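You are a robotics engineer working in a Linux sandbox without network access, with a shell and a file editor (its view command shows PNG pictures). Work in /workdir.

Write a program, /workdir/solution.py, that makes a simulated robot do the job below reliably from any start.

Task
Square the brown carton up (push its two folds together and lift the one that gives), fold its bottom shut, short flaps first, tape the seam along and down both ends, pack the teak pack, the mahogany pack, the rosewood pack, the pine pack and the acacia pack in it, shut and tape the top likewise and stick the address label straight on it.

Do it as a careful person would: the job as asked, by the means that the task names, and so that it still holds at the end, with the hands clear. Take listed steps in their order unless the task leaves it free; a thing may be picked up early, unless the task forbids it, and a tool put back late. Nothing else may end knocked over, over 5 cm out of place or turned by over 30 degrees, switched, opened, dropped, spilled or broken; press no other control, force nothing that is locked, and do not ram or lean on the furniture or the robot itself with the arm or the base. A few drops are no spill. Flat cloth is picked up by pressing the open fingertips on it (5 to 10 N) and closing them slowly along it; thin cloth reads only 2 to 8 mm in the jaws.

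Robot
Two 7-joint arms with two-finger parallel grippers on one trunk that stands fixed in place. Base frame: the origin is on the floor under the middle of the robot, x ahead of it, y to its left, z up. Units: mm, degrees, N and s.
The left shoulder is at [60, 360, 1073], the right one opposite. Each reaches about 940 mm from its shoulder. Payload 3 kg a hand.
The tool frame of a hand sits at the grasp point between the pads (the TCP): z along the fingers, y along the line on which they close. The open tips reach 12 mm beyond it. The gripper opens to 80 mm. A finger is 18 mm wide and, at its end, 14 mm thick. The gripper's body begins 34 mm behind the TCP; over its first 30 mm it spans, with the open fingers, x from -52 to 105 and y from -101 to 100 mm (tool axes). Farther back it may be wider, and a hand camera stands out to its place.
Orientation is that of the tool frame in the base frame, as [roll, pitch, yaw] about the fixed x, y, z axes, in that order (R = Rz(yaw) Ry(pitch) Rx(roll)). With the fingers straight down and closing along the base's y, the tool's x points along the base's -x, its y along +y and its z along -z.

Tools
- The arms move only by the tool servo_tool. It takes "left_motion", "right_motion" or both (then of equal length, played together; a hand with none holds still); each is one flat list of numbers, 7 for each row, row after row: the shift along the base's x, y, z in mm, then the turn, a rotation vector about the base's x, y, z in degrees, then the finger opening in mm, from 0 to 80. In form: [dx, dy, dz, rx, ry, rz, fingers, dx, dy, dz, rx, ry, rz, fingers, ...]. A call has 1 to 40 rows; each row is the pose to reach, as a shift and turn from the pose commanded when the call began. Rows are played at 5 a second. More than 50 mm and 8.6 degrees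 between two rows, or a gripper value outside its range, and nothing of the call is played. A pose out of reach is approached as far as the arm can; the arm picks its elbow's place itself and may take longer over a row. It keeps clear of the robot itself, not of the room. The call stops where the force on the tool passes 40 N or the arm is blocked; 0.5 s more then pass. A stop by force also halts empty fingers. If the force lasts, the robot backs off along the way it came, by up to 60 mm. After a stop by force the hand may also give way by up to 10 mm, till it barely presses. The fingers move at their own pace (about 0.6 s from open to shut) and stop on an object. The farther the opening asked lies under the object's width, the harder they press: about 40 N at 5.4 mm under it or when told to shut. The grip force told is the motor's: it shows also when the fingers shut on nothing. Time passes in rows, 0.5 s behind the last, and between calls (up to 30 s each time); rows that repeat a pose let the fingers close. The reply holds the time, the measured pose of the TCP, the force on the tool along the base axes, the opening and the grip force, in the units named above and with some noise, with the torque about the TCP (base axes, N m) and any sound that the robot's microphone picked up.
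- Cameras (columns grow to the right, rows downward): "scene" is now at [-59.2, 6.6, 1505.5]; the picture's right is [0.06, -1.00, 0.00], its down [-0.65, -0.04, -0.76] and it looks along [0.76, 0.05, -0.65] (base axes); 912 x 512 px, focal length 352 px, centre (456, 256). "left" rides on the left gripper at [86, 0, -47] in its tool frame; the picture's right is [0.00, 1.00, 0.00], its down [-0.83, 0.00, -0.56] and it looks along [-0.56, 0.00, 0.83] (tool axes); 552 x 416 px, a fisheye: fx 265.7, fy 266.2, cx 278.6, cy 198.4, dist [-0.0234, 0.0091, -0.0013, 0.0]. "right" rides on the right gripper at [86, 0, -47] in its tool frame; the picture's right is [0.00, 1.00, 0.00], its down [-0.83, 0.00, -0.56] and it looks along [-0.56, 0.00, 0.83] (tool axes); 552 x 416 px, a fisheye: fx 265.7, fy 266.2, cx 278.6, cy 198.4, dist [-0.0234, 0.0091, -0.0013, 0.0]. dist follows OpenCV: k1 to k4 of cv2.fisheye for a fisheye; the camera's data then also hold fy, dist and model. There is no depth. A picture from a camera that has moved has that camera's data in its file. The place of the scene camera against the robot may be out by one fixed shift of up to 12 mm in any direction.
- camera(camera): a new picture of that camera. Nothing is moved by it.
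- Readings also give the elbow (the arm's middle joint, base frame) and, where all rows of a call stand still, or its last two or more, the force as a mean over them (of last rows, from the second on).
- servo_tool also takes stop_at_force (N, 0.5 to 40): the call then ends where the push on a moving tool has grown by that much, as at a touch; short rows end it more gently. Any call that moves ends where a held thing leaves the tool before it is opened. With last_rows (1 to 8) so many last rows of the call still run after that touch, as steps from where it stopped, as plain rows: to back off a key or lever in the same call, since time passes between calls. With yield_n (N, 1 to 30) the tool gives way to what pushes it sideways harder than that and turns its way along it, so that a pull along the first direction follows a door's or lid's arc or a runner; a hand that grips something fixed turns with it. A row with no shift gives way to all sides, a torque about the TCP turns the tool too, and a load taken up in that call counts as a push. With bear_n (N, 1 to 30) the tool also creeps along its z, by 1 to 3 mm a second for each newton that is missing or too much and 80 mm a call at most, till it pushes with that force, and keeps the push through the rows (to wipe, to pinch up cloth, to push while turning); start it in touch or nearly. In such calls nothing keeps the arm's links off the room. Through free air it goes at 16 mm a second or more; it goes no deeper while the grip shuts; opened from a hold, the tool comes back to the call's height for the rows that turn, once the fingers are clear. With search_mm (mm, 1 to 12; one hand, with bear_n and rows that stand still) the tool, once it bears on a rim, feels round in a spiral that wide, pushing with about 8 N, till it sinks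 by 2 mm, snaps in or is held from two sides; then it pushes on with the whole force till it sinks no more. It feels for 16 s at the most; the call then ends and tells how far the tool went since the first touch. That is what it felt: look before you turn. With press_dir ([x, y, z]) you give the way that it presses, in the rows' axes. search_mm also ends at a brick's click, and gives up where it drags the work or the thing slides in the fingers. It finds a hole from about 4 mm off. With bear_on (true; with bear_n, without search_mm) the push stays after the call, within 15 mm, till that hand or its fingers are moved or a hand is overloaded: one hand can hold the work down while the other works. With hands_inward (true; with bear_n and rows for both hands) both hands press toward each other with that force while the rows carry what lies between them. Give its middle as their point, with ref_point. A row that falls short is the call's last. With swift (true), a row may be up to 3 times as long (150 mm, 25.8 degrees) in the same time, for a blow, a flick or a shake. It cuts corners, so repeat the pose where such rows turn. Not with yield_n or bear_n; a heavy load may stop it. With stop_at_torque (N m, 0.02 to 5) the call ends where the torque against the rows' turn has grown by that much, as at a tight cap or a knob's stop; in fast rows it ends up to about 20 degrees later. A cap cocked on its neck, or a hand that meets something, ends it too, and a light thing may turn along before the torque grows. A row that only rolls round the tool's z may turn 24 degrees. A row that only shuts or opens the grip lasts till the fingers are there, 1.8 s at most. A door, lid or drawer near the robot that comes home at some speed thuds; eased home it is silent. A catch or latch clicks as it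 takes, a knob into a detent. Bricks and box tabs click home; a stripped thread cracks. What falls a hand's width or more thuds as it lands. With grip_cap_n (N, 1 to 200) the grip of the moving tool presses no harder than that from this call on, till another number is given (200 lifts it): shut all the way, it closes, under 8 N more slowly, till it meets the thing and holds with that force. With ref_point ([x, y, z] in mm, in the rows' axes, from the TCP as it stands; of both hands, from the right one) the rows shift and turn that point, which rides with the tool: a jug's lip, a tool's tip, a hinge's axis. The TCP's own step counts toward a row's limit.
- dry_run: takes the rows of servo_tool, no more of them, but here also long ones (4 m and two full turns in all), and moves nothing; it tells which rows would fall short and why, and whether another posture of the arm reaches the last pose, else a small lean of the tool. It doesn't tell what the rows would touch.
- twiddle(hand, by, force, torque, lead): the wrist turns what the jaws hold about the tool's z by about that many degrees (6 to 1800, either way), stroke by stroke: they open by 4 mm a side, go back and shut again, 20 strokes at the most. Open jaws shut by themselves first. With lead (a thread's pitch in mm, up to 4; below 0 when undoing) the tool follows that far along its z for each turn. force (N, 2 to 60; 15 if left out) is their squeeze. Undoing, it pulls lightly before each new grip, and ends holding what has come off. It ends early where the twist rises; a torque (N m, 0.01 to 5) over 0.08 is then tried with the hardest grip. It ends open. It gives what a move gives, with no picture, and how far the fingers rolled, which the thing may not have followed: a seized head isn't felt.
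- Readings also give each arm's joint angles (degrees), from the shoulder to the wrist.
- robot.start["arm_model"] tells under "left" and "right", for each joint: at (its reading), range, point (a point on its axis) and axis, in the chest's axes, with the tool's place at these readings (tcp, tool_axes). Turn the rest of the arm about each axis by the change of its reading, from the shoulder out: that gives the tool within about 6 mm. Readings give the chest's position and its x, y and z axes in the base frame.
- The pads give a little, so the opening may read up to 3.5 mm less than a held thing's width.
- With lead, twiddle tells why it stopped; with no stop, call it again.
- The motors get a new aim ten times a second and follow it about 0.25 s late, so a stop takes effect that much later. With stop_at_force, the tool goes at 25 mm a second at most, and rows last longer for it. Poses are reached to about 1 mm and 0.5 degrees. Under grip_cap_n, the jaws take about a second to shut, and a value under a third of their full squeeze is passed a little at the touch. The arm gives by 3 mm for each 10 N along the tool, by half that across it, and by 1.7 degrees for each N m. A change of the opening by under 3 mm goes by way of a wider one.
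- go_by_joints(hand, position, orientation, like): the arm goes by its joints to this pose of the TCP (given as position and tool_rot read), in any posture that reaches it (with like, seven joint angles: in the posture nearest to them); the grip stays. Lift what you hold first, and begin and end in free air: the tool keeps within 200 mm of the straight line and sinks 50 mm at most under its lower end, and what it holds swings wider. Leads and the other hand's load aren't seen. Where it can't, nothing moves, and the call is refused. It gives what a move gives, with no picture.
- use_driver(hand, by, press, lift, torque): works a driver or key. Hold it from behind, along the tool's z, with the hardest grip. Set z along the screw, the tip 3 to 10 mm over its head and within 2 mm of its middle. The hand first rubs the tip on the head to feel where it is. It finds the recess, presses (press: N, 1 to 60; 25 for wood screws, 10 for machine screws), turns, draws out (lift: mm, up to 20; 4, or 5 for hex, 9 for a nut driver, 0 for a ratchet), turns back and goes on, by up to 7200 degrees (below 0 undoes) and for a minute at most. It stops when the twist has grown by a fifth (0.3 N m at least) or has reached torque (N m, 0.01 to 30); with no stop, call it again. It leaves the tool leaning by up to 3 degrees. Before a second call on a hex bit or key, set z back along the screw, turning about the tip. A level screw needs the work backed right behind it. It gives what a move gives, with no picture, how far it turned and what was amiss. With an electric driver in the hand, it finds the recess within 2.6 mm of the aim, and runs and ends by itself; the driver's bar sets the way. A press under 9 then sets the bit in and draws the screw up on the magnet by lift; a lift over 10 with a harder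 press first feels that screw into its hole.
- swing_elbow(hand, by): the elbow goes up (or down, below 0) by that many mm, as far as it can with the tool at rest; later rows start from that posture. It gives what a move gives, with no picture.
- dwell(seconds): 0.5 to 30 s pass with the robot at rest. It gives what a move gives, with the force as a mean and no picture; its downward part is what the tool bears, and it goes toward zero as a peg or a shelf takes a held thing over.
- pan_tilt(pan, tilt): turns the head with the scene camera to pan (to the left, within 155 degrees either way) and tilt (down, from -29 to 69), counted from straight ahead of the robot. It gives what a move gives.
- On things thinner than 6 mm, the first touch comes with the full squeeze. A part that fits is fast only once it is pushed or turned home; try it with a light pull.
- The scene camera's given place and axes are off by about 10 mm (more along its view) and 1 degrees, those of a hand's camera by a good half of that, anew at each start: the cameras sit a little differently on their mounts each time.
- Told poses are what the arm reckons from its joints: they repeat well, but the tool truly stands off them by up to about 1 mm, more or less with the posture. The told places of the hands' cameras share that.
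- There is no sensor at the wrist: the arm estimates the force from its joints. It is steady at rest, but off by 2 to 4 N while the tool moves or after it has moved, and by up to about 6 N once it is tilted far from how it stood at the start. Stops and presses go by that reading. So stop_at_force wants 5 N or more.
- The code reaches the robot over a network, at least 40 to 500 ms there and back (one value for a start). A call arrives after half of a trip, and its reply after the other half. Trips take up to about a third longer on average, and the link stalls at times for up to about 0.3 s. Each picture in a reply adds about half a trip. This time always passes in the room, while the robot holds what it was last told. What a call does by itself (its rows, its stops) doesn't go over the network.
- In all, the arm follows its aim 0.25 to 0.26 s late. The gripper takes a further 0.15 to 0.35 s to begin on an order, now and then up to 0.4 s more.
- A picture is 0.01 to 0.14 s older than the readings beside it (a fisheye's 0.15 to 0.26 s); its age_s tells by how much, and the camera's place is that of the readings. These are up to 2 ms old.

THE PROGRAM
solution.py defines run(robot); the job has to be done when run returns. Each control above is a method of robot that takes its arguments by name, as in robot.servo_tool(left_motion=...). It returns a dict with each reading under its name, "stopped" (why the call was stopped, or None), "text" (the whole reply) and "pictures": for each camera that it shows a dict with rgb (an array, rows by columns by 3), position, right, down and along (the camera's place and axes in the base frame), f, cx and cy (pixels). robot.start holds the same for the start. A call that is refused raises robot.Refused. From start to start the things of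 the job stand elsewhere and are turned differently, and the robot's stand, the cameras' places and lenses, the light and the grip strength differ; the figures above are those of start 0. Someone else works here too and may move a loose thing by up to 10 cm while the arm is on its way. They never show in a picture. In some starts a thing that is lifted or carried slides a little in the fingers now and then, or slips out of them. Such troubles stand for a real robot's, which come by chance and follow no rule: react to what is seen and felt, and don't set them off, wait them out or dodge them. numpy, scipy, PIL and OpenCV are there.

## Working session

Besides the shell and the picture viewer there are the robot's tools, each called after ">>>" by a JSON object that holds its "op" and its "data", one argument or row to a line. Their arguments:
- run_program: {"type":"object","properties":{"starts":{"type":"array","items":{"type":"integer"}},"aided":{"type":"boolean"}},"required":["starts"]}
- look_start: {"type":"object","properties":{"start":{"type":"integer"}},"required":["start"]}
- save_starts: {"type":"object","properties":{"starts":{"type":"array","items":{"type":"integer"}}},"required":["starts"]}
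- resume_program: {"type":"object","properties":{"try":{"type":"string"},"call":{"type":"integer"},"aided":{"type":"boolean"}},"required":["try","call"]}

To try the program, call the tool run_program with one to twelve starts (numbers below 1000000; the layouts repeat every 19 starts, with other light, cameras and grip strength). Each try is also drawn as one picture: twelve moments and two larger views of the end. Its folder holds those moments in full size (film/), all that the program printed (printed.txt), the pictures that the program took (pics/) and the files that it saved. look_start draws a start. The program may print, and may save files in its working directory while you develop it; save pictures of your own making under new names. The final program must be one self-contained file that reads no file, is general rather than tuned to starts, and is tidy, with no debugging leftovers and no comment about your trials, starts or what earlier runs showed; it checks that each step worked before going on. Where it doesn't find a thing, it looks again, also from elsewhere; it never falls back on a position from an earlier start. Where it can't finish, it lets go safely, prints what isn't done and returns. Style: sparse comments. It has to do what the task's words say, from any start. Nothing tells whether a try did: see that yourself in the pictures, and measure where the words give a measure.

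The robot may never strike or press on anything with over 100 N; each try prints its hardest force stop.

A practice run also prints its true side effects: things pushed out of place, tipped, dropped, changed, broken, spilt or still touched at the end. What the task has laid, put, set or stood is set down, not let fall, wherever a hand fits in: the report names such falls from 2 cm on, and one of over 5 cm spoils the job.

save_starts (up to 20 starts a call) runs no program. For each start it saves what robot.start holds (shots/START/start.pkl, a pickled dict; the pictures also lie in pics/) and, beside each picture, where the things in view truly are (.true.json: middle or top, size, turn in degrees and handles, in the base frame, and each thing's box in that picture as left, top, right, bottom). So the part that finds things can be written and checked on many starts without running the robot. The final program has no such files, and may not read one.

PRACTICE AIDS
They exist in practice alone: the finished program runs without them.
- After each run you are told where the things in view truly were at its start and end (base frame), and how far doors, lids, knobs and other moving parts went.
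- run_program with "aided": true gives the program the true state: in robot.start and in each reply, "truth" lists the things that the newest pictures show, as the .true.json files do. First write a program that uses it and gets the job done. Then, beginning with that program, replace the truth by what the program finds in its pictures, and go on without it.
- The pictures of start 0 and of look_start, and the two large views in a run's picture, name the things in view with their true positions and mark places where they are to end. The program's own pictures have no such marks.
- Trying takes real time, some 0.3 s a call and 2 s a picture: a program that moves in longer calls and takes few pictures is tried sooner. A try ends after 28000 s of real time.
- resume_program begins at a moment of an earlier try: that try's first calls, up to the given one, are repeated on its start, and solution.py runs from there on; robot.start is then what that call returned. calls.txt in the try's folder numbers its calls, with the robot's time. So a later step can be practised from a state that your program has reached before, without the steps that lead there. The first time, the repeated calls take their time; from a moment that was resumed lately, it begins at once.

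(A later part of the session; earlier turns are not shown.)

>>> {"op": "run_program", "data": {
  "starts": [1,10,16,20,29,35],
  "aided": true
}}

```text
start 1: the program ran to its end; ended at 74 s after 56 calls; force stops 0; side effects: none; picture: runs/040_start1/film.png
truly, at the start (base frame, mm): brown carton middle [659.0, 211.0, 742.0], turned -75.0 degrees; teak pack middle [600.0, 557.0, 754.0], turned -100.0 degrees; brown carton inside top [616.0, 199.0, 828.0], turned -75.0 degrees; mahogany pack middle [616.0, 440.0, 754.0], turned 13.0 degrees; rosewood pack middle [752.0, 439.0, 754.0], turned -128.0 degrees; pine pack middle [943.0, 470.0, 754.0], turned -6.0 degrees; acacia pack middle [826.0, 591.0, 754.0], turned -131.0 degrees; address label middle [768.0, -362.0, 815.0], turned -61.0 degrees; brown carton back bottom flap middle [611.0, 23.0, 752.0], turned to 0.0 degrees (shut 90.0, open 0.0); brown carton right bottom flap middle [624.0, -10.0, 745.0], turned to -0.0 degrees (shut 90.0, open 0.0); brown carton back wall middle [702.0, 46.0, 752.0], turned to 178.0 degrees (shut 90.0, open 0.0); brown carton back top flap middle [793.0, 70.0, 752.0], turned to 0.0 degrees (shut 90.0, open 0.0); brown carton front bottom flap middle [569.0, 187.0, 742.0], turned to 0.0 degrees (shut 90.0, open 0.0); red tape gun middle [811.0, -135.0, 769.0], turned 2.0 degrees; brown carton left bottom flap middle [563.0, 222.0, 749.0], turned to 0.0 degrees (shut 90.0, open 0.0); brown carton left wall middle [650.0, 245.0, 749.0], turned to 2.0 degrees (shut 90.0, open 0.0)
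truly, at the end (base frame, mm): brown carton middle [659.0, 211.0, 742.0], turned -75.0 degrees; teak pack middle [600.0, 557.0, 754.0], turned -100.0 degrees; brown carton inside top [616.0, 199.0, 828.0], turned -75.0 degrees; mahogany pack middle [616.0, 440.0, 754.0], turned 13.0 degrees; rosewood pack middle [752.0, 439.0, 754.0], turned -128.0 degrees; pine pack middle [943.0, 470.0, 754.0], turned -6.0 degrees; acacia pack middle [826.0, 591.0, 754.0], turned -131.0 degrees; address label middle [768.0, -362.0, 815.0], turned -61.0 degrees; red tape gun middle [814.0, -127.0, 769.0], turned 2.0 degrees; brown carton right wall middle [711.0, 12.0, 745.0], turned to 2.0 degrees (shut 90.0, open 0.0); brown carton right top flap middle [798.0, 35.0, 745.0], turned to -0.0 degrees (shut 90.0, open 0.0); label feeder middle [791.0, -349.0, 777.0], turned -61.0 degrees; brown carton back wall middle [702.0, 46.0, 752.0], turned to 178.0 degrees (shut 90.0, open 0.0); brown carton right bottom flap middle [624.0, -10.0, 745.0], turned to -0.0 degrees (shut 90.0, open 0.0); brown carton back top flap middle [793.0, 70.0, 752.0], turned to 0.0 degrees (shut 90.0, open 0.0); brown carton back bottom flap middle [611.0, 23.0, 752.0], turned to 0.0 degrees (shut 90.0, open 0.0)
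truly, parts that move: brown carton back bottom flap turns from 90 (shut) to 0 (open) degrees: 0 at the start, 0 to 0 on the way, 0 at the end; brown carton right bottom flap turns from 90 (shut) to 0 (open) degrees: -0 at the start, -0 to -0 on the way, -0 at the end; brown carton back wall turns from 90 (shut) to 0 (open) degrees: 178 at the start, 178 to 178 on the way, 178 at the end; brown carton back top flap turns from 90 (shut) to 0 (open) degrees: 0 at the start, 0 to 0 on the way, 0 at the end; brown carton front bottom flap turns from 90 (shut) to 0 (open) degrees: 0 at the start, 0 to 0 on the way, 0 at the end; brown carton left bottom flap turns from 90 (shut) to 0 (open) degrees: 0 at the start, 0 to 0 on the way, 0 at the end; brown carton left wall turns from 90 (shut) to 0 (open) degrees: 2 at the start, 2 to 2 on the way, 2 at the end; brown carton right wall turns from 90 (shut) to 0 (open) degrees: 2 at the start, 2 to 2 on the way, 2 at the end
{'name': 'red tape gun', 'centre': [811.0, -135.0, 769.0], 'size': [307.0, 125.0, 58.0], 'yaw': 2.0, 'tilt': 0, 'foot_top_z': [740.0, 798.0], 'handles': [[718.0, -155.0, 769.0]]} {'name': 'address label', 'centre': [768.0, -362.0, 815.0], 'size': [76.0, 114.0, 0.0], 'yaw': -61.0, 'tilt': 0, 'foot_top_z': [814.0, 816.0]}
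-38 0 gripped in tool [-38.2  17.    0.1] [811.0, -133.0, 769.0] 2.0 0 grip 21.8 37.0 err [-0.1  0.   0.1]
   lifted in tool [-38.6  17.6   0.4] [811.0, -133.0, 858.0] 2.0 0 grip 21.8 36.6 err [-0.5 -0.6 -0.3]
   shaken in tool [-38.4  17.3   0.7] [811.0, -133.0, 858.0] 2.0 0 grip 21.8 37.3 err [-0.3 -0.3 -0.3]
   back in tool [-38.1  16.9  89.6] [811.0, -133.0, 769.0] 2.0 0 grip 49.9 0.0 err [ 0.1  0.  -0.4]
-31 0 gripped in tool [-31.1  17.2   0.1] [811.0, -131.0, 769.0] 2.0 0 grip 21.8 37.0 err [-0.  -0.2  0.2]
   lifted in tool [-31.6  17.5   0.3] [811.0, -131.0, 859.0] 2.0 0 grip 21.8 36.1 err [-0.5 -0.4  0.4]
   shaken in tool [-31.4  17.2   0.6] [811.0, -131.0, 858.0] 2.0 0 grip 21.8 37.3 err [-0.3 -0.2 -0.3]
   back in tool [-32.3  17.5  90.1] [812.0, -131.0, 769.0] 2.0 0 grip 49.9 0.2 err [-0.1 -0.1  0.2]
-60 0 gripped in tool [-60.4  17.1  -0. ] [812.0, -129.0, 769.0] 2.0 0 grip 21.8 36.4 err [-0.4 -0.1  0.2]
   lifted in tool [-60.2  17.4  -0.4] [811.0, -129.0, 859.0] 2.0 0 grip 21.8 37.1 err [-1.2 -0.4 -0.4]
   shaken in tool [-60.9  17.4   0.1] [812.0, -129.0, 859.0] 2.0 0 grip 21.8 36.7 err [-0.9 -0.4  0.1]
   back in tool [-61.2  16.9  90.1] [813.0, -129.0, 769.0] 2.0 0 grip 49.9 0.0 err [-0.2 -0.1  0. ]
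-38 22 gripped in tool [-35.   18.1  13.4] [812.0, -126.0, 771.0] 2.0 3 grip 21.8 37.1 err [-0.4 -0.1  1.5]
   lifted in tool [-35.1  17.5  14.3] [812.0, -127.0, 859.0] 2.0 3 grip 21.8 36.5 err [-0.8 -0.5  0. ]
   shaken in tool [-34.9  17.3  13.8] [812.0, -127.0, 859.0] 2.0 3 grip 21.8 36.9 err [-0.4 -0.3 -0.3]
   back in tool [-3.4 16.7 98.4] [814.0, -127.0, 769.0] 2.0 0 grip 49.9 0.0 err [-1.1  0.2 -0.1]

start 10: the program crashed; ended at 51 s after 35 calls; force stops 0; side effects: none; picture: runs/040_start10/film.png
truly, at the start (base frame, mm): brown carton middle [659.0, 54.0, 742.0], turned -85.0 degrees; teak pack middle [621.0, 258.0, 754.0], turned 57.0 degrees; brown carton inside top [615.0, 50.0, 828.0], turned -85.0 degrees; mahogany pack middle [859.0, 233.0, 754.0], turned 117.0 degrees; rosewood pack middle [889.0, 369.0, 754.0], turned 131.0 degrees; pine pack middle [882.0, -46.0, 754.0], turned 58.0 degrees; acacia pack middle [605.0, 427.0, 754.0], turned 75.0 degrees; address label middle [688.0, -508.0, 815.0], turned -82.0 degrees; brown carton back bottom flap middle [580.0, -123.0, 752.0], turned to 0.0 degrees (shut 90.0, open 0.0); brown carton right bottom flap middle [587.0, -158.0, 745.0], turned to -0.0 degrees (shut 90.0, open 0.0); brown carton back wall middle [673.0, -115.0, 752.0], turned to 178.0 degrees (shut 90.0, open 0.0); brown carton back top flap middle [767.0, -108.0, 752.0], turned to 0.0 degrees (shut 90.0, open 0.0); brown carton front bottom flap middle [566.0, 46.0, 742.0], turned to 0.0 degrees (shut 90.0, open 0.0); brown carton left bottom flap middle [567.0, 82.0, 749.0], turned to 0.0 degrees (shut 90.0, open 0.0); brown carton left wall middle [656.0, 89.0, 749.0], turned to 2.0 degrees (shut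 90.0, open 0.0); red tape gun middle [807.0, -302.0, 769.0], turned 20.0 degrees
truly, at the end (base frame, mm): brown carton middle [659.0, 54.0, 742.0], turned -85.0 degrees; teak pack middle [621.0, 258.0, 754.0], turned 57.0 degrees; brown carton inside top [615.0, 50.0, 828.0], turned -85.0 degrees; mahogany pack middle [859.0, 233.0, 754.0], turned 117.0 degrees; rosewood pack middle [889.0, 369.0, 754.0], turned 131.0 degrees; pine pack middle [882.0, -46.0, 754.0], turned 58.0 degrees; acacia pack middle [605.0, 427.0, 754.0], turned 75.0 degrees; address label middle [688.0, -508.0, 815.0], turned -82.0 degrees; red tape gun middle [798.0, -311.0, 769.0], turned 19.0 degrees; label feeder middle [714.0, -504.0, 777.0], turned -82.0 degrees; brown carton right top flap middle [766.0, -143.0, 745.0], turned to -0.0 degrees (shut 90.0, open 0.0); brown carton right wall middle [676.0, -151.0, 745.0], turned to 2.0 degrees (shut 90.0, open 0.0); brown carton back top flap middle [767.0, -108.0, 752.0], turned to 0.0 degrees (shut 90.0, open 0.0); brown carton back wall middle [673.0, -115.0, 752.0], turned to 178.0 degrees (shut 90.0, open 0.0); brown carton right bottom flap middle [587.0, -158.0, 745.0], turned to -0.0 degrees (shut 90.0, open 0.0); brown carton back bottom flap middle [580.0, -123.0, 752.0], turned to 0.0 degrees (shut 90.0, open 0.0)
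truly, parts that move: brown carton back bottom flap turns from 90 (shut) to 0 (open) degrees: 0 at the start, 0 to 0 on the way, 0 at the end; brown carton right bottom flap turns from 90 (shut) to 0 (open) degrees: -0 at the start, -0 to -0 on the way, -0 at the end; brown carton back wall turns from 90 (shut) to 0 (open) degrees: 178 at the start, 178 to 178 on the way, 178 at the end; brown carton back top flap turns from 90 (shut) to 0 (open) degrees: 0 at the start, 0 to 0 on the way, 0 at the end; brown carton front bottom flap turns from 90 (shut) to 0 (open) degrees: 0 at the start, 0 to 0 on the way, 0 at the end; brown carton left bottom flap turns from 90 (shut) to 0 (open) degrees: 0 at the start, 0 to 0 on the way, 0 at the end; brown carton left wall turns from 90 (shut) to 0 (open) degrees: 2 at the start, 2 to 2 on the way, 2 at the end; brown carton right wall turns from 90 (shut) to 0 (open) degrees: 2 at the start, 2 to 2 on the way, 2 at the end
{'name': 'red tape gun', 'centre': [807.0, -302.0, 769.0], 'size': [307.0, 125.0, 58.0], 'yaw': 20.0, 'tilt': 0, 'foot_top_z': [740.0, 798.0], 'handles': [[725.0, -350.0, 769.0]]} {'name': 'address label', 'centre': [688.0, -508.0, 815.0], 'size': [76.0, 114.0, 0.0], 'yaw': -82.0, 'tilt': 0, 'foot_top_z': [814.0, 816.0]}
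-38 0 gripped in tool [-37.7  17.1  -0.2] [806.0, -300.0, 769.0] 20.0 0 grip 22.1 21.9 err [-0.   0.1 -0.3]
   lifted in tool [-38.3  17.1  -0.7] [806.0, -300.0, 859.0] 20.0 0 grip 22.1 21.9 err [-0.5 -0.1 -0.6]
   shaken in tool [-36.8  17.3  10.7] [805.0, -300.0, 848.0] 20.0 16 grip 22.1 22.7 err [-0.   0.2 -0.2]
   back in tool [-38.7  17.   89.8] [807.0, -300.0, 769.0] 20.0 0 grip 49.9 0.1 err [ 0.2 -0.2 -0.2]
-31 0 gripped in tool [-30.4  17.5   0.1] [806.0, -298.0, 769.0] 20.0 0 grip 22.1 21.9 err [ 0.4 -0.1  0.2]
   lifted in tool [-31.4  17.4   0.1] [806.0, -298.0, 859.0] 20.0 0 grip 22.1 22.0 err [-0.5 -0.4  0.2]
   shaken in tool [-30.9  17.3   0.2] [806.0, -298.0, 859.0] 20.0 0 grip 22.1 21.4 err [-0.1 -0.1  0.1]
   back in tool [-32.1  16.8  89.9] [807.0, -298.0, 769.0] 20.0 0 grip 49.9 0.0 err [-0.3 -0.4 -0.2]
-60 0 gripped in tool [-59.1  17.2   0. ] [806.0, -296.0, 769.0] 20.0 0 grip 22.1 22.0 err [0.6 0.3 0. ]
  STOP stopped in row 9 (right hand): the held thing left the tool; the commanded pose is now the measured one []
Traceback (most recent call last):
  File "solution.py", line 459, in run
    b.mv('right',up(rest,90)[:2],step=10); ing(b,'   lifted')
    ~~~~^^^^^^^^^^^^^^^^^^^^^^^^^^^^^^^^^
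  File "solution.py", line 133, in mv
    return self.go(**{h: list(way)}, **options)
           ~~~~~~~^^^^^^^^^^^^^^^^^^^^^^^^^^^^^
  File "solution.py", line 112, in go
    return self.play({h: r + r[-1:] * hold for h, r in rows.items()}, **options)
           ~~~~~~~~~^^^^^^^^^^^^^^^^^^^^^^^^^^^^^^^^^^^^^^^^^^^^^^^^^^^^^^^^^^^^
  File "solution.py", line 129, in play
    raise Trouble(why)
<run_path>.Trouble: stopped in row 9 (right hand): the held thing left the tool; the commanded pose is now the measured one

start 16: the program ran to its end; ended at 73 s after 56 calls; force stops 0; side effects: none; picture: runs/040_start16/film.png
truly, at the start (base frame, mm): brown carton middle [678.0, 31.0, 742.0], turned -99.0 degrees; teak pack middle [574.0, 236.0, 754.0], turned 117.0 degrees; brown carton inside top [634.0, 38.0, 828.0], turned -99.0 degrees; mahogany pack middle [697.0, 392.0, 754.0], turned 100.0 degrees; rosewood pack middle [833.0, 373.0, 754.0], turned -97.0 degrees; pine pack middle [895.0, 67.0, 754.0], turned 66.0 degrees; acacia pack middle [685.0, 233.0, 754.0], turned -108.0 degrees; address label middle [848.0, -537.0, 815.0], turned -100.0 degrees; brown carton back bottom flap middle [559.0, -122.0, 752.0], turned to 0.0 degrees (shut 90.0, open 0.0); brown carton back wall middle [651.0, -137.0, 752.0], turned to 178.0 degrees (shut 90.0, open 0.0); brown carton back top flap middle [744.0, -151.0, 752.0], turned to 0.0 degrees (shut 90.0, open 0.0); brown carton left bottom flap middle [595.0, 80.0, 749.0], turned to 0.0 degrees (shut 90.0, open 0.0); brown carton front bottom flap middle [585.0, 46.0, 742.0], turned to 0.0 degrees (shut 90.0, open 0.0); brown carton left wall middle [684.0, 66.0, 749.0], turned to 2.0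 degrees (shut 90.0, open 0.0); red tape gun middle [746.0, -345.0, 769.0], turned -10.0 degrees; brown carton front top flap middle [771.0, 16.0, 742.0], turned to 0.0 degrees (shut 90.0, open 0.0)
truly, at the end (base frame, mm): brown carton middle [678.0, 31.0, 742.0], turned -99.0 degrees; teak pack middle [574.0, 236.0, 754.0], turned 117.0 degrees; brown carton inside top [634.0, 38.0, 828.0], turned -99.0 degrees; mahogany pack middle [697.0, 392.0, 754.0], turned 100.0 degrees; rosewood pack middle [833.0, 373.0, 754.0], turned -97.0 degrees; pine pack middle [895.0, 67.0, 754.0], turned 66.0 degrees; acacia pack middle [685.0, 233.0, 754.0], turned -108.0 degrees; address label middle [848.0, -537.0, 815.0], turned -100.0 degrees; red tape gun middle [749.0, -337.0, 769.0], turned -10.0 degrees; brown carton right top flap middle [735.0, -185.0, 745.0], turned to -0.0 degrees (shut 90.0, open 0.0); brown carton right wall middle [646.0, -172.0, 745.0], turned to 2.0 degrees (shut 90.0, open 0.0); brown carton back top flap middle [744.0, -151.0, 752.0], turned to 0.0 degrees (shut 90.0, open 0.0); brown carton back wall middle [651.0, -137.0, 752.0], turned to 178.0 degrees (shut 90.0, open 0.0); label feeder middle [874.0, -541.0, 777.0], turned -100.0 degrees; brown carton back bottom flap middle [559.0, -122.0, 752.0], turned to 0.0 degrees (shut 90.0, open 0.0); brown carton front top flap middle [771.0, 16.0, 742.0], turned to 0.0 degrees (shut 90.0, open 0.0)
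truly, parts that move: brown carton back bottom flap turns from 90 (shut) to 0 (open) degrees: 0 at the start, 0 to 0 on the way, 0 at the end; brown carton back wall turns from 90 (shut) to 0 (open) degrees: 178 at the start, 178 to 178 on the way, 178 at the end; brown carton back top flap turns from 90 (shut) to 0 (open) degrees: 0 at the start, 0 to 0 on the way, 0 at the end; brown carton left bottom flap turns from 90 (shut) to 0 (open) degrees: 0 at the start, 0 to 0 on the way, 0 at the end; brown carton front bottom flap turns from 90 (shut) to 0 (open) degrees: 0 at the start, 0 to 0 on the way, 0 at the end; brown carton left wall turns from 90 (shut) to 0 (open) degrees: 2 at the start, 2 to 2 on the way, 2 at the end; brown carton front top flap turns from 90 (shut) to 0 (open) degrees: 0 at the start, 0 to 0 on the way, 0 at the end; brown carton right top flap turns from 90 (shut) to 0 (open) degrees: -0 at the start, -0 to -0 on the way, -0 at the end
{'name': 'red tape gun', 'centre': [746.0, -345.0, 769.0], 'size': [307.0, 125.0, 58.0], 'yaw': -10.0, 'tilt': 0, 'foot_top_z': [740.0, 798.0], 'handles': [[650.0, -347.0, 769.0]]} {'name': 'address label', 'centre': [848.0, -537.0, 815.0], 'size': [76.0, 114.0, 0.0], 'yaw': -100.0, 'tilt': 0, 'foot_top_z': [814.0, 816.0]}
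-38 0 gripped in tool [-37.6  16.8  -0.3] [746.0, -343.0, 769.0] -10.0 0 grip 22.0 43.1 err [ 0.1  0.2 -0.2]
   lifted in tool [-37.6  17.1  -0.8] [746.0, -343.0, 859.0] -10.0 0 grip 22.0 43.2 err [ 0.  -0.1 -0.6]
   shaken in tool [-38.   17.1  -0.9] [746.0, -343.0, 859.0] -10.0 0 grip 22.0 43.1 err [-0.4 -0.  -0.7]
   back in tool [-38.6  17.1  89.6] [747.0, -343.0, 769.0] -10.0 0 grip 49.8 0.0 err [ 0.2  0.2 -0.3]
-31 0 gripped in tool [-30.7  17.1  -0.3] [747.0, -341.0, 769.0] -10.0 0 grip 22.0 43.1 err [-0.1 -0.1 -0.2]
   lifted in tool [-31.1  17.1   0.1] [747.0, -341.0, 859.0] -10.0 0 grip 22.0 43.0 err [-0.5 -0.   0.2]
   shaken in tool [-31.1  17.2  -0.2] [747.0, -341.0, 859.0] -10.0 0 grip 22.0 43.2 err [-0.5 -0.1 -0.1]
   back in tool [-31.2  16.6  89.3] [747.0, -341.0, 769.0] -10.0 0 grip 49.8 0.0 err [-0.4  0.8 -0.6]
-60 0 gripped in tool [-59.6  17.   -0.3] [747.0, -339.0, 769.0] -10.0 0 grip 22.0 43.5 err [-0.   0.1 -0.3]
   lifted in tool [-59.9  17.3  -0.3] [747.0, -339.0, 858.0] -10.0 0 grip 22.0 43.2 err [-0.3 -0.2 -1. ]
   shaken in tool [-59.8  17.7   0.3] [747.0, -338.0, 858.0] -10.0 1 grip 22.0 43.1 err [-0.3  0.4 -0.4]
   back in tool [-59.4  17.5  89.5] [747.0, -339.0, 769.0] -10.0 0 grip 49.8 0.0 err [-0.  -0.2 -0.6]
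-38 22 gripped in tool [-35.7  17.4  12.9] [747.0, -337.0, 771.0] -10.0 3 grip 22.0 43.1 err [-0.4 -0.2  0.8]
   lifted in tool [-35.2  17.7  13.2] [747.0, -337.0, 860.0] -10.0 3 grip 22.0 42.9 err [-0.1 -0.6  0.2]
   shaken in tool [-36.4  17.1  13. ] [748.0, -337.0, 860.0] -10.0 3 grip 22.0 43.4 err [ 0.   0.2 -0.5]
   back in tool [-3.6 17.4 98. ] [749.0, -337.0, 769.0] -10.0 0 grip 49.8 0.0 err [-0.5  0.1 -0.5]

start 20: the program ran to its end; ended at 79 s after 56 calls; force stops 0; side effects: none; picture: runs/040_start20/film.png
truly, at the start (base frame, mm): brown carton middle [659.0, 211.0, 742.0], turned -75.0 degrees; teak pack middle [600.0, 557.0, 754.0], turned -100.0 degrees; brown carton inside top [616.0, 199.0, 828.0], turned -75.0 degrees; mahogany pack middle [616.0, 440.0, 754.0], turned 13.0 degrees; rosewood pack middle [752.0, 439.0, 754.0], turned -128.0 degrees; pine pack middle [943.0, 470.0, 754.0], turned -6.0 degrees; acacia pack middle [826.0, 591.0, 754.0], turned -131.0 degrees; address label middle [768.0, -362.0, 815.0], turned -61.0 degrees; brown carton back bottom flap middle [611.0, 23.0, 752.0], turned to 0.0 degrees (shut 90.0, open 0.0); brown carton back wall middle [702.0, 46.0, 752.0], turned to 178.0 degrees (shut 90.0, open 0.0); brown carton front bottom flap middle [569.0, 187.0, 742.0], turned to 0.0 degrees (shut 90.0, open 0.0); brown carton left bottom flap middle [563.0, 222.0, 749.0], turned to 0.0 degrees (shut 90.0, open 0.0); brown carton back top flap middle [793.0, 70.0, 752.0], turned to 0.0 degrees (shut 90.0, open 0.0); red tape gun middle [811.0, -135.0, 769.0], turned 2.0 degrees; brown carton left wall middle [650.0, 245.0, 749.0], turned to 2.0 degrees (shut 90.0, open 0.0); brown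 carton front top flap middle [750.0, 234.0, 742.0], turned to 0.0 degrees (shut 90.0, open 0.0)
truly, at the end (base frame, mm): brown carton middle [659.0, 211.0, 742.0], turned -75.0 degrees; teak pack middle [600.0, 557.0, 754.0], turned -100.0 degrees; brown carton inside top [616.0, 199.0, 828.0], turned -75.0 degrees; mahogany pack middle [616.0, 440.0, 754.0], turned 13.0 degrees; rosewood pack middle [752.0, 439.0, 754.0], turned -128.0 degrees; pine pack middle [943.0, 470.0, 754.0], turned -6.0 degrees; acacia pack middle [826.0, 591.0, 754.0], turned -131.0 degrees; address label middle [768.0, -362.0, 815.0], turned -61.0 degrees; red tape gun middle [818.0, -125.0, 769.0], turned 2.0 degrees; brown carton right wall middle [711.0, 12.0, 745.0], turned to 2.0 degrees (shut 90.0, open 0.0); brown carton right top flap middle [798.0, 35.0, 745.0], turned to -0.0 degrees (shut 90.0, open 0.0); label feeder middle [791.0, -349.0, 777.0], turned -61.0 degrees; brown carton back wall middle [702.0, 46.0, 752.0], turned to 178.0 degrees (shut 90.0, open 0.0); brown carton right bottom flap middle [624.0, -10.0, 745.0], turned to -0.0 degrees (shut 90.0, open 0.0); brown carton back top flap middle [793.0, 70.0, 752.0], turned to 0.0 degrees (shut 90.0, open 0.0); brown carton back bottom flap middle [611.0, 23.0, 752.0], turned to 0.0 degrees (shut 90.0, open 0.0)
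truly, parts that move: brown carton back bottom flap turns from 90 (shut) to 0 (open) degrees: 0 at the start, 0 to 0 on the way, 0 at the end; brown carton back wall turns from 90 (shut) to 0 (open) degrees: 178 at the start, 178 to 178 on the way, 178 at the end; brown carton front bottom flap turns from 90 (shut) to 0 (open) degrees: 0 at the start, 0 to 0 on the way, 0 at the end; brown carton left bottom flap turns from 90 (shut) to 0 (open) degrees: 0 at the start, 0 to 0 on the way, 0 at the end; brown carton back top flap turns from 90 (shut) to 0 (open) degrees: 0 at the start, 0 to 0 on the way, 0 at the end; brown carton left wall turns from 90 (shut) to 0 (open) degrees: 2 at the start, 2 to 2 on the way, 2 at the end; brown carton front top flap turns from 90 (shut) to 0 (open) degrees: 0 at the start, 0 to 0 on the way, 0 at the end; brown carton right bottom flap turns from 90 (shut) to 0 (open) degrees: -0 at the start, -0 to -0 on the way, -0 at the end
{'name': 'red tape gun', 'centre': [811.0, -135.0, 769.0], 'size': [307.0, 125.0, 58.0], 'yaw': 2.0, 'tilt': 0, 'foot_top_z': [740.0, 798.0], 'handles': [[718.0, -155.0, 769.0]]} {'name': 'address label', 'centre': [768.0, -362.0, 815.0], 'size': [76.0, 114.0, 0.0], 'yaw': -61.0, 'tilt': 0, 'foot_top_z': [814.0, 816.0]}
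-38 0 gripped in tool [-38.5  17.9   0. ] [811.0, -132.0, 769.0] 2.0 0 grip 22.0 20.5 err [-0.4  0.1  0. ]
   lifted in tool [-36.3  18.   11.9] [809.0, -133.0, 847.0] 2.0 18 grip 22.0 19.9 err [-0.2 -0.9 -0.1]
   shaken in tool [-37.2  17.5  12.1] [810.0, -133.0, 847.0] 2.0 18 grip 22.0 19.7 err [-0.1 -0.4  0.2]
   back in tool [-40.9  18.   89.7] [813.0, -132.0, 769.0] 2.0 0 grip 50.1 0.0 err [-0.6  0.1 -0.2]
-31 0 gripped in tool [-31.2  17.2   0.5] [813.0, -130.0, 769.0] 2.0 0 grip 22.0 20.1 err [-0.1 -0.1  0.5]
   lifted in tool [-30.6  18.    1. ] [812.0, -129.0, 858.0] 2.0 0 grip 22.0 20.1 err [-0.5  0.1 -0.1]
   shaken in tool [-28.5  18.   11.8] [810.0, -129.0, 847.0] 2.0 19 grip 22.0 20.1 err [-0.4  0.2 -0.2]
   back in tool [-31.8  17.9  89.2] [813.0, -129.0, 769.0] 2.0 0 grip 50.1 0.0 err [-0.6 -0.1 -0.8]
-60 0 gripped in tool [-60.7  18.3   0.3] [813.0, -126.0, 769.0] 2.0 0 grip 22.0 20.0 err [-0.7 -0.2  0.3]
   lifted in tool [-53.9  17.3  27.9] [806.0, -127.0, 832.0] 2.0 27 grip 22.0 19.9 err [-0.9 -0.   0.9]
   shaken in tool [-55.   17.7  29.9] [808.0, -127.0, 829.0] 2.0 26 grip 22.0 20.0 err [ 0.  -0.3 -0.1]
   back in tool [-63.4  16.9  90.1] [816.0, -127.0, 769.0] 2.0 0 grip 50.1 0.1 err [-0.5 -0.   0. ]
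-38 22 gripped in tool [-36.4  17.5  13. ] [816.0, -125.0, 771.0] 2.0 3 grip 22.0 20.2 err [-0.5 -0.5  0.8]
   lifted in tool [-37.2  17.4  12.9] [817.0, -124.0, 861.0] 2.0 3 grip 22.0 20.3 err [-0.2  0.5  0.3]
   shaken in tool [-36.1  18.1  13.3] [816.0, -124.0, 860.0] 2.0 3 grip 22.0 19.9 err [-0.3 -0.1 -0.3]
   back in tool [-3.7 17.1 98.4] [818.0, -125.0, 769.0] 2.0 0 grip 50.1 0.1 err [-0.2 -0.2 -0.2]

start 29: the program ran to its end; ended at 87 s after 56 calls; force stops 0; side effects: none; picture: runs/040_start29/film.png
truly, at the start (base frame, mm): brown carton middle [659.0, 54.0, 742.0], turned -85.0 degrees; teak pack middle [621.0, 258.0, 754.0], turned 57.0 degrees; brown carton inside top [615.0, 50.0, 828.0], turned -85.0 degrees; mahogany pack middle [859.0, 233.0, 754.0], turned 117.0 degrees; rosewood pack middle [889.0, 369.0, 754.0], turned 131.0 degrees; pine pack middle [882.0, -46.0, 754.0], turned 58.0 degrees; acacia pack middle [605.0, 427.0, 754.0], turned 75.0 degrees; address label middle [688.0, -508.0, 815.0], turned -82.0 degrees; brown carton back bottom flap middle [580.0, -123.0, 752.0], turned to 0.0 degrees (shut 90.0, open 0.0); brown carton right bottom flap middle [587.0, -158.0, 745.0], turned to -0.0 degrees (shut 90.0, open 0.0); brown carton back wall middle [673.0, -115.0, 752.0], turned to 178.0 degrees (shut 90.0, open 0.0); brown carton front bottom flap middle [566.0, 46.0, 742.0], turned to 0.0 degrees (shut 90.0, open 0.0); brown carton left bottom flap middle [567.0, 82.0, 749.0], turned to 0.0 degrees (shut 90.0, open 0.0); brown carton back top flap middle [767.0, -108.0, 752.0], turned to 0.0 degrees (shut 90.0, open 0.0); brown carton left wall middle [656.0, 89.0, 749.0], turned to 2.0 degrees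 (shut 90.0, open 0.0)
truly, at the end (base frame, mm): brown carton middle [659.0, 54.0, 742.0], turned -85.0 degrees; teak pack middle [621.0, 258.0, 754.0], turned 57.0 degrees; brown carton inside top [615.0, 50.0, 828.0], turned -85.0 degrees; mahogany pack middle [859.0, 233.0, 754.0], turned 117.0 degrees; rosewood pack middle [889.0, 369.0, 754.0], turned 131.0 degrees; pine pack middle [882.0, -46.0, 754.0], turned 58.0 degrees; acacia pack middle [605.0, 427.0, 754.0], turned 75.0 degrees; address label middle [688.0, -508.0, 815.0], turned -82.0 degrees; red tape gun middle [806.0, -294.0, 769.0], turned 20.0 degrees; label feeder middle [714.0, -504.0, 777.0], turned -82.0 degrees; brown carton right top flap middle [766.0, -143.0, 745.0], turned to -0.0 degrees (shut 90.0, open 0.0); brown carton right wall middle [676.0, -151.0, 745.0], turned to 2.0 degrees (shut 90.0, open 0.0); brown carton back top flap middle [767.0, -108.0, 752.0], turned to 0.0 degrees (shut 90.0, open 0.0); brown carton back wall middle [673.0, -115.0, 752.0], turned to 178.0 degrees (shut 90.0, open 0.0); brown carton right bottom flap middle [587.0, -158.0, 745.0], turned to -0.0 degrees (shut 90.0, open 0.0); brown carton back bottom flap middle [580.0, -123.0, 752.0], turned to 0.0 degrees (shut 90.0, open 0.0)
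truly, parts that move: brown carton back bottom flap turns from 90 (shut) to 0 (open) degrees: 0 at the start, 0 to 0 on the way, 0 at the end; brown carton right bottom flap turns from 90 (shut) to 0 (open) degrees: -0 at the start, -0 to -0 on the way, -0 at the end; brown carton back wall turns from 90 (shut) to 0 (open) degrees: 178 at the start, 178 to 178 on the way, 178 at the end; brown carton front bottom flap turns from 90 (shut) to 0 (open) degrees: 0 at the start, 0 to 0 on the way, 0 at the end; brown carton left bottom flap turns from 90 (shut) to 0 (open) degrees: 0 at the start, 0 to 0 on the way, 0 at the end; brown carton back top flap turns from 90 (shut) to 0 (open) degrees: 0 at the start, 0 to 0 on the way, 0 at the end; brown carton left wall turns from 90 (shut) to 0 (open) degrees: 2 at the start, 2 to 2 on the way, 2 at the end; brown carton right wall turns from 90 (shut) to 0 (open) degrees: 2 at the start, 2 to 2 on the way, 2 at the end
{'name': 'red tape gun', 'centre': [807.0, -302.0, 769.0], 'size': [307.0, 125.0, 58.0], 'yaw': 20.0, 'tilt': 0, 'foot_top_z': [740.0, 798.0], 'handles': [[725.0, -350.0, 769.0]]} {'name': 'address label', 'centre': [688.0, -508.0, 815.0], 'size': [76.0, 114.0, 0.0], 'yaw': -82.0, 'tilt': 0, 'foot_top_z': [814.0, 816.0]}
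-38 0 gripped in tool [-37.3  16.8  -0.1] [806.0, -300.0, 769.0] 20.0 0 grip 21.9 41.3 err [0.3 0.6 0. ]
   lifted in tool [-38.   17.4  -0.7] [806.0, -300.0, 859.0] 20.0 0 grip 21.9 40.9 err [-0.1 -0.3 -0.6]
   shaken in tool [-37.4  17.1   1.6] [805.0, -300.0, 857.0] 20.0 3 grip 21.9 40.6 err [-0.6  0.2 -0.3]
   back in tool [-36.6  16.2  90.1] [806.0, -301.0, 769.0] 20.0 0 grip 50.0 0.1 err [0.7 0.2 0. ]
-31 0 gripped in tool [-31.   17.1   0.1] [805.0, -299.0, 769.0] 20.0 0 grip 21.9 41.2 err [-0.2 -0.   0.1]
   lifted in tool [-31.2  17.2  -0.5] [805.0, -299.0, 859.0] 20.0 0 grip 21.9 40.5 err [-0.3 -0.2 -0.4]
   shaken in tool [-30.5  17.4   0.5] [805.0, -299.0, 858.0] 20.0 0 grip 21.9 41.0 err [ 0.4 -0.2 -0.4]
   back in tool [-31.4  16.8  89.5] [805.0, -299.0, 769.0] 20.0 0 grip 50.0 0.1 err [-0.5  0.2 -0.4]
-60 0 gripped in tool [-60.1  17.   -0.6] [804.0, -297.0, 769.0] 20.0 0 grip 21.9 41.3 err [-0.3  0.  -0.5]
   lifted in tool [-60.   17.4  -0.6] [804.0, -296.0, 859.0] 20.0 0 grip 21.9 41.0 err [-0.1  0.6 -0.5]
   shaken in tool [-60.3  16.8  -0.2] [804.0, -297.0, 859.0] 20.0 0 grip 21.9 40.5 err [-0.6  0.1 -0.1]
   back in tool [-59.9  17.2  90.7] [804.0, -297.0, 769.0] 20.0 0 grip 50.0 0.0 err [-0.2  0.2  0.8]
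-38 22 gripped in tool [-37.   17.1  13.1] [804.0, -295.0, 771.0] 20.0 4 grip 21.9 40.6 err [-0.4 -0.4  0.5]
   lifted in tool [-36.7  16.2  12.6] [804.0, -295.0, 861.0] 20.0 4 grip 21.9 41.2 err [-0.2  0.5  0. ]
   shaken in tool [-36.6  17.   13. ] [804.0, -295.0, 860.0] 20.0 4 grip 21.9 40.6 err [-0.  -0.2 -0.7]
   back in tool [-4.8 16.4 98. ] [806.0, -294.0, 769.0] 20.0 0 grip 50.0 0.1 err [-0.3  0.6 -0.9]

start 35: the program ran to its end; ended at 87 s after 56 calls; force stops 0; side effects: none; picture: runs/040_start35/film.png
truly, at the start (base frame, mm): brown carton middle [678.0, 31.0, 742.0], turned -99.0 degrees; teak pack middle [574.0, 236.0, 754.0], turned 117.0 degrees; brown carton inside top [634.0, 38.0, 828.0], turned -99.0 degrees; mahogany pack middle [697.0, 392.0, 754.0], turned 100.0 degrees; rosewood pack middle [833.0, 373.0, 754.0], turned -97.0 degrees; pine pack middle [895.0, 67.0, 754.0], turned 66.0 degrees; acacia pack middle [685.0, 233.0, 754.0], turned -108.0 degrees; address label middle [848.0, -537.0, 815.0], turned -100.0 degrees; brown carton back wall middle [651.0, -137.0, 752.0], turned to 178.0 degrees (shut 90.0, open 0.0); brown carton back bottom flap middle [559.0, -122.0, 752.0], turned to 0.0 degrees (shut 90.0, open 0.0); brown carton back top flap middle [744.0, -151.0, 752.0], turned to 0.0 degrees (shut 90.0, open 0.0); red tape gun middle [746.0, -345.0, 769.0], turned -10.0 degrees; brown carton left bottom flap middle [595.0, 80.0, 749.0], turned to 0.0 degrees (shut 90.0, open 0.0); brown carton front bottom flap middle [585.0, 46.0, 742.0], turned to 0.0 degrees (shut 90.0, open 0.0); brown carton left wall middle [684.0, 66.0, 749.0], turned to 2.0 degrees (shut 90.0, open 0.0); brown carton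 front top flap middle [771.0, 16.0, 742.0], turned to 0.0 degrees (shut 90.0, open 0.0)
truly, at the end (base frame, mm): brown carton middle [678.0, 31.0, 742.0], turned -99.0 degrees; teak pack middle [574.0, 236.0, 754.0], turned 117.0 degrees; brown carton inside top [634.0, 38.0, 828.0], turned -99.0 degrees; mahogany pack middle [697.0, 392.0, 754.0], turned 100.0 degrees; rosewood pack middle [833.0, 373.0, 754.0], turned -97.0 degrees; pine pack middle [895.0, 67.0, 754.0], turned 66.0 degrees; acacia pack middle [685.0, 233.0, 754.0], turned -108.0 degrees; address label middle [848.0, -537.0, 815.0], turned -100.0 degrees; red tape gun middle [750.0, -337.0, 769.0], turned -10.0 degrees; brown carton right top flap middle [735.0, -185.0, 745.0], turned to -0.0 degrees (shut 90.0, open 0.0); brown carton right wall middle [646.0, -172.0, 745.0], turned to 2.0 degrees (shut 90.0, open 0.0); brown carton back top flap middle [744.0, -151.0, 752.0], turned to 0.0 degrees (shut 90.0, open 0.0); brown carton back wall middle [651.0, -137.0, 752.0], turned to 178.0 degrees (shut 90.0, open 0.0); label feeder middle [874.0, -541.0, 777.0], turned -100.0 degrees; brown carton back bottom flap middle [559.0, -122.0, 752.0], turned to 0.0 degrees (shut 90.0, open 0.0); brown carton front top flap middle [771.0, 16.0, 742.0], turned to 0.0 degrees (shut 90.0, open 0.0)
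truly, parts that move: brown carton back wall turns from 90 (shut) to 0 (open) degrees: 178 at the start, 178 to 178 on the way, 178 at the end; brown carton back bottom flap turns from 90 (shut) to 0 (open) degrees: 0 at the start, 0 to 0 on the way, 0 at the end; brown carton back top flap turns from 90 (shut) to 0 (open) degrees: 0 at the start, 0 to 0 on the way, 0 at the end; brown carton left bottom flap turns from 90 (shut) to 0 (open) degrees: 0 at the start, 0 to 0 on the way, 0 at the end; brown carton front bottom flap turns from 90 (shut) to 0 (open) degrees: 0 at the start, 0 to 0 on the way, 0 at the end; brown carton left wall turns from 90 (shut) to 0 (open) degrees: 2 at the start, 2 to 2 on the way, 2 at the end; brown carton front top flap turns from 90 (shut) to 0 (open) degrees: 0 at the start, 0 to 0 on the way, 0 at the end; brown carton right top flap turns from 90 (shut) to 0 (open) degrees: -0 at the start, -0 to -0 on the way, -0 at the end
{'name': 'red tape gun', 'centre': [746.0, -345.0, 769.0], 'size': [307.0, 125.0, 58.0], 'yaw': -10.0, 'tilt': 0, 'foot_top_z': [740.0, 798.0], 'handles': [[650.0, -347.0, 769.0]]} {'name': 'address label', 'centre': [848.0, -537.0, 815.0], 'size': [76.0, 114.0, 0.0], 'yaw': -100.0, 'tilt': 0, 'foot_top_z': [814.0, 816.0]}
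-38 0 gripped in tool [-37.9  16.9   0.3] [746.0, -343.0, 769.0] -10.0 0 grip 22.0 34.9 err [-0.2 -0.   0.3]
   lifted in tool [-38.2  17.2   0.7] [746.0, -343.0, 858.0] -10.0 0 grip 22.0 35.1 err [-0.6 -0.2 -0.4]
   shaken in tool [-38.1  16.8   0.1] [746.0, -343.0, 859.0] -10.0 0 grip 22.0 34.9 err [-0.4  0.2  0. ]
   back in tool [-38.8  16.8  90.5] [747.0, -343.0, 769.0] -10.0 0 grip 49.9 0.0 err [-0.3  0.4  0.4]
-31 0 gripped in tool [-32.   16.7   0.4] [748.0, -342.0, 769.0] -10.0 0 grip 22.0 34.8 err [-0.3 -0.5  0.3]
   lifted in tool [-31.4  17.3   0.6] [747.0, -341.0, 859.0] -10.0 0 grip 22.0 35.0 err [-0.8 -0.2  0.6]
   shaken in tool [-31.7  17.5   0.1] [748.0, -341.0, 859.0] -10.0 0 grip 22.0 35.2 err [-0.1 -0.4  0.2]
   back in tool [-32.6  16.9  89.3] [748.0, -341.0, 769.0] -10.0 0 grip 49.9 0.0 err [-0.7  0.5 -0.6]
-60 0 gripped in tool [-59.4  17.2   0.4] [748.0, -339.0, 769.0] -10.0 0 grip 22.0 34.9 err [ 0.2 -0.3  0.5]
   lifted in tool [-60.   17.1   0.3] [748.0, -339.0, 859.0] -10.0 0 grip 22.0 34.8 err [-0.3 -0.1  0.3]
   shaken in tool [-58.1  16.8  14.2] [746.0, -339.0, 845.0] -10.0 13 grip 22.0 35.2 err [-0.4 -0.1  0.1]
   back in tool [-60.9  17.4  90.3] [749.0, -339.0, 769.0] -10.0 0 grip 49.9 0.0 err [-0.3 -0.3  0.3]
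-38 22 gripped in tool [-35.   17.   12.6] [748.0, -337.0, 771.0] -10.0 3 grip 22.0 35.1 err [-0.5 -0.2  0.7]
   lifted in tool [-35.3  16.7  12.3] [748.0, -337.0, 861.0] -10.0 3 grip 22.0 35.1 err [-0.7  0.1  0.5]
   shaken in tool [-35.5  17.   13.4] [749.0, -337.0, 860.0] -10.0 4 grip 22.0 35.1 err [-0.3 -0.1  0. ]
   back in tool [-1.7 17.  97.3] [750.0, -337.0, 769.0] -10.0 0 grip 49.9 0.1 err [ 0.6 -0.3 -0.5]
```

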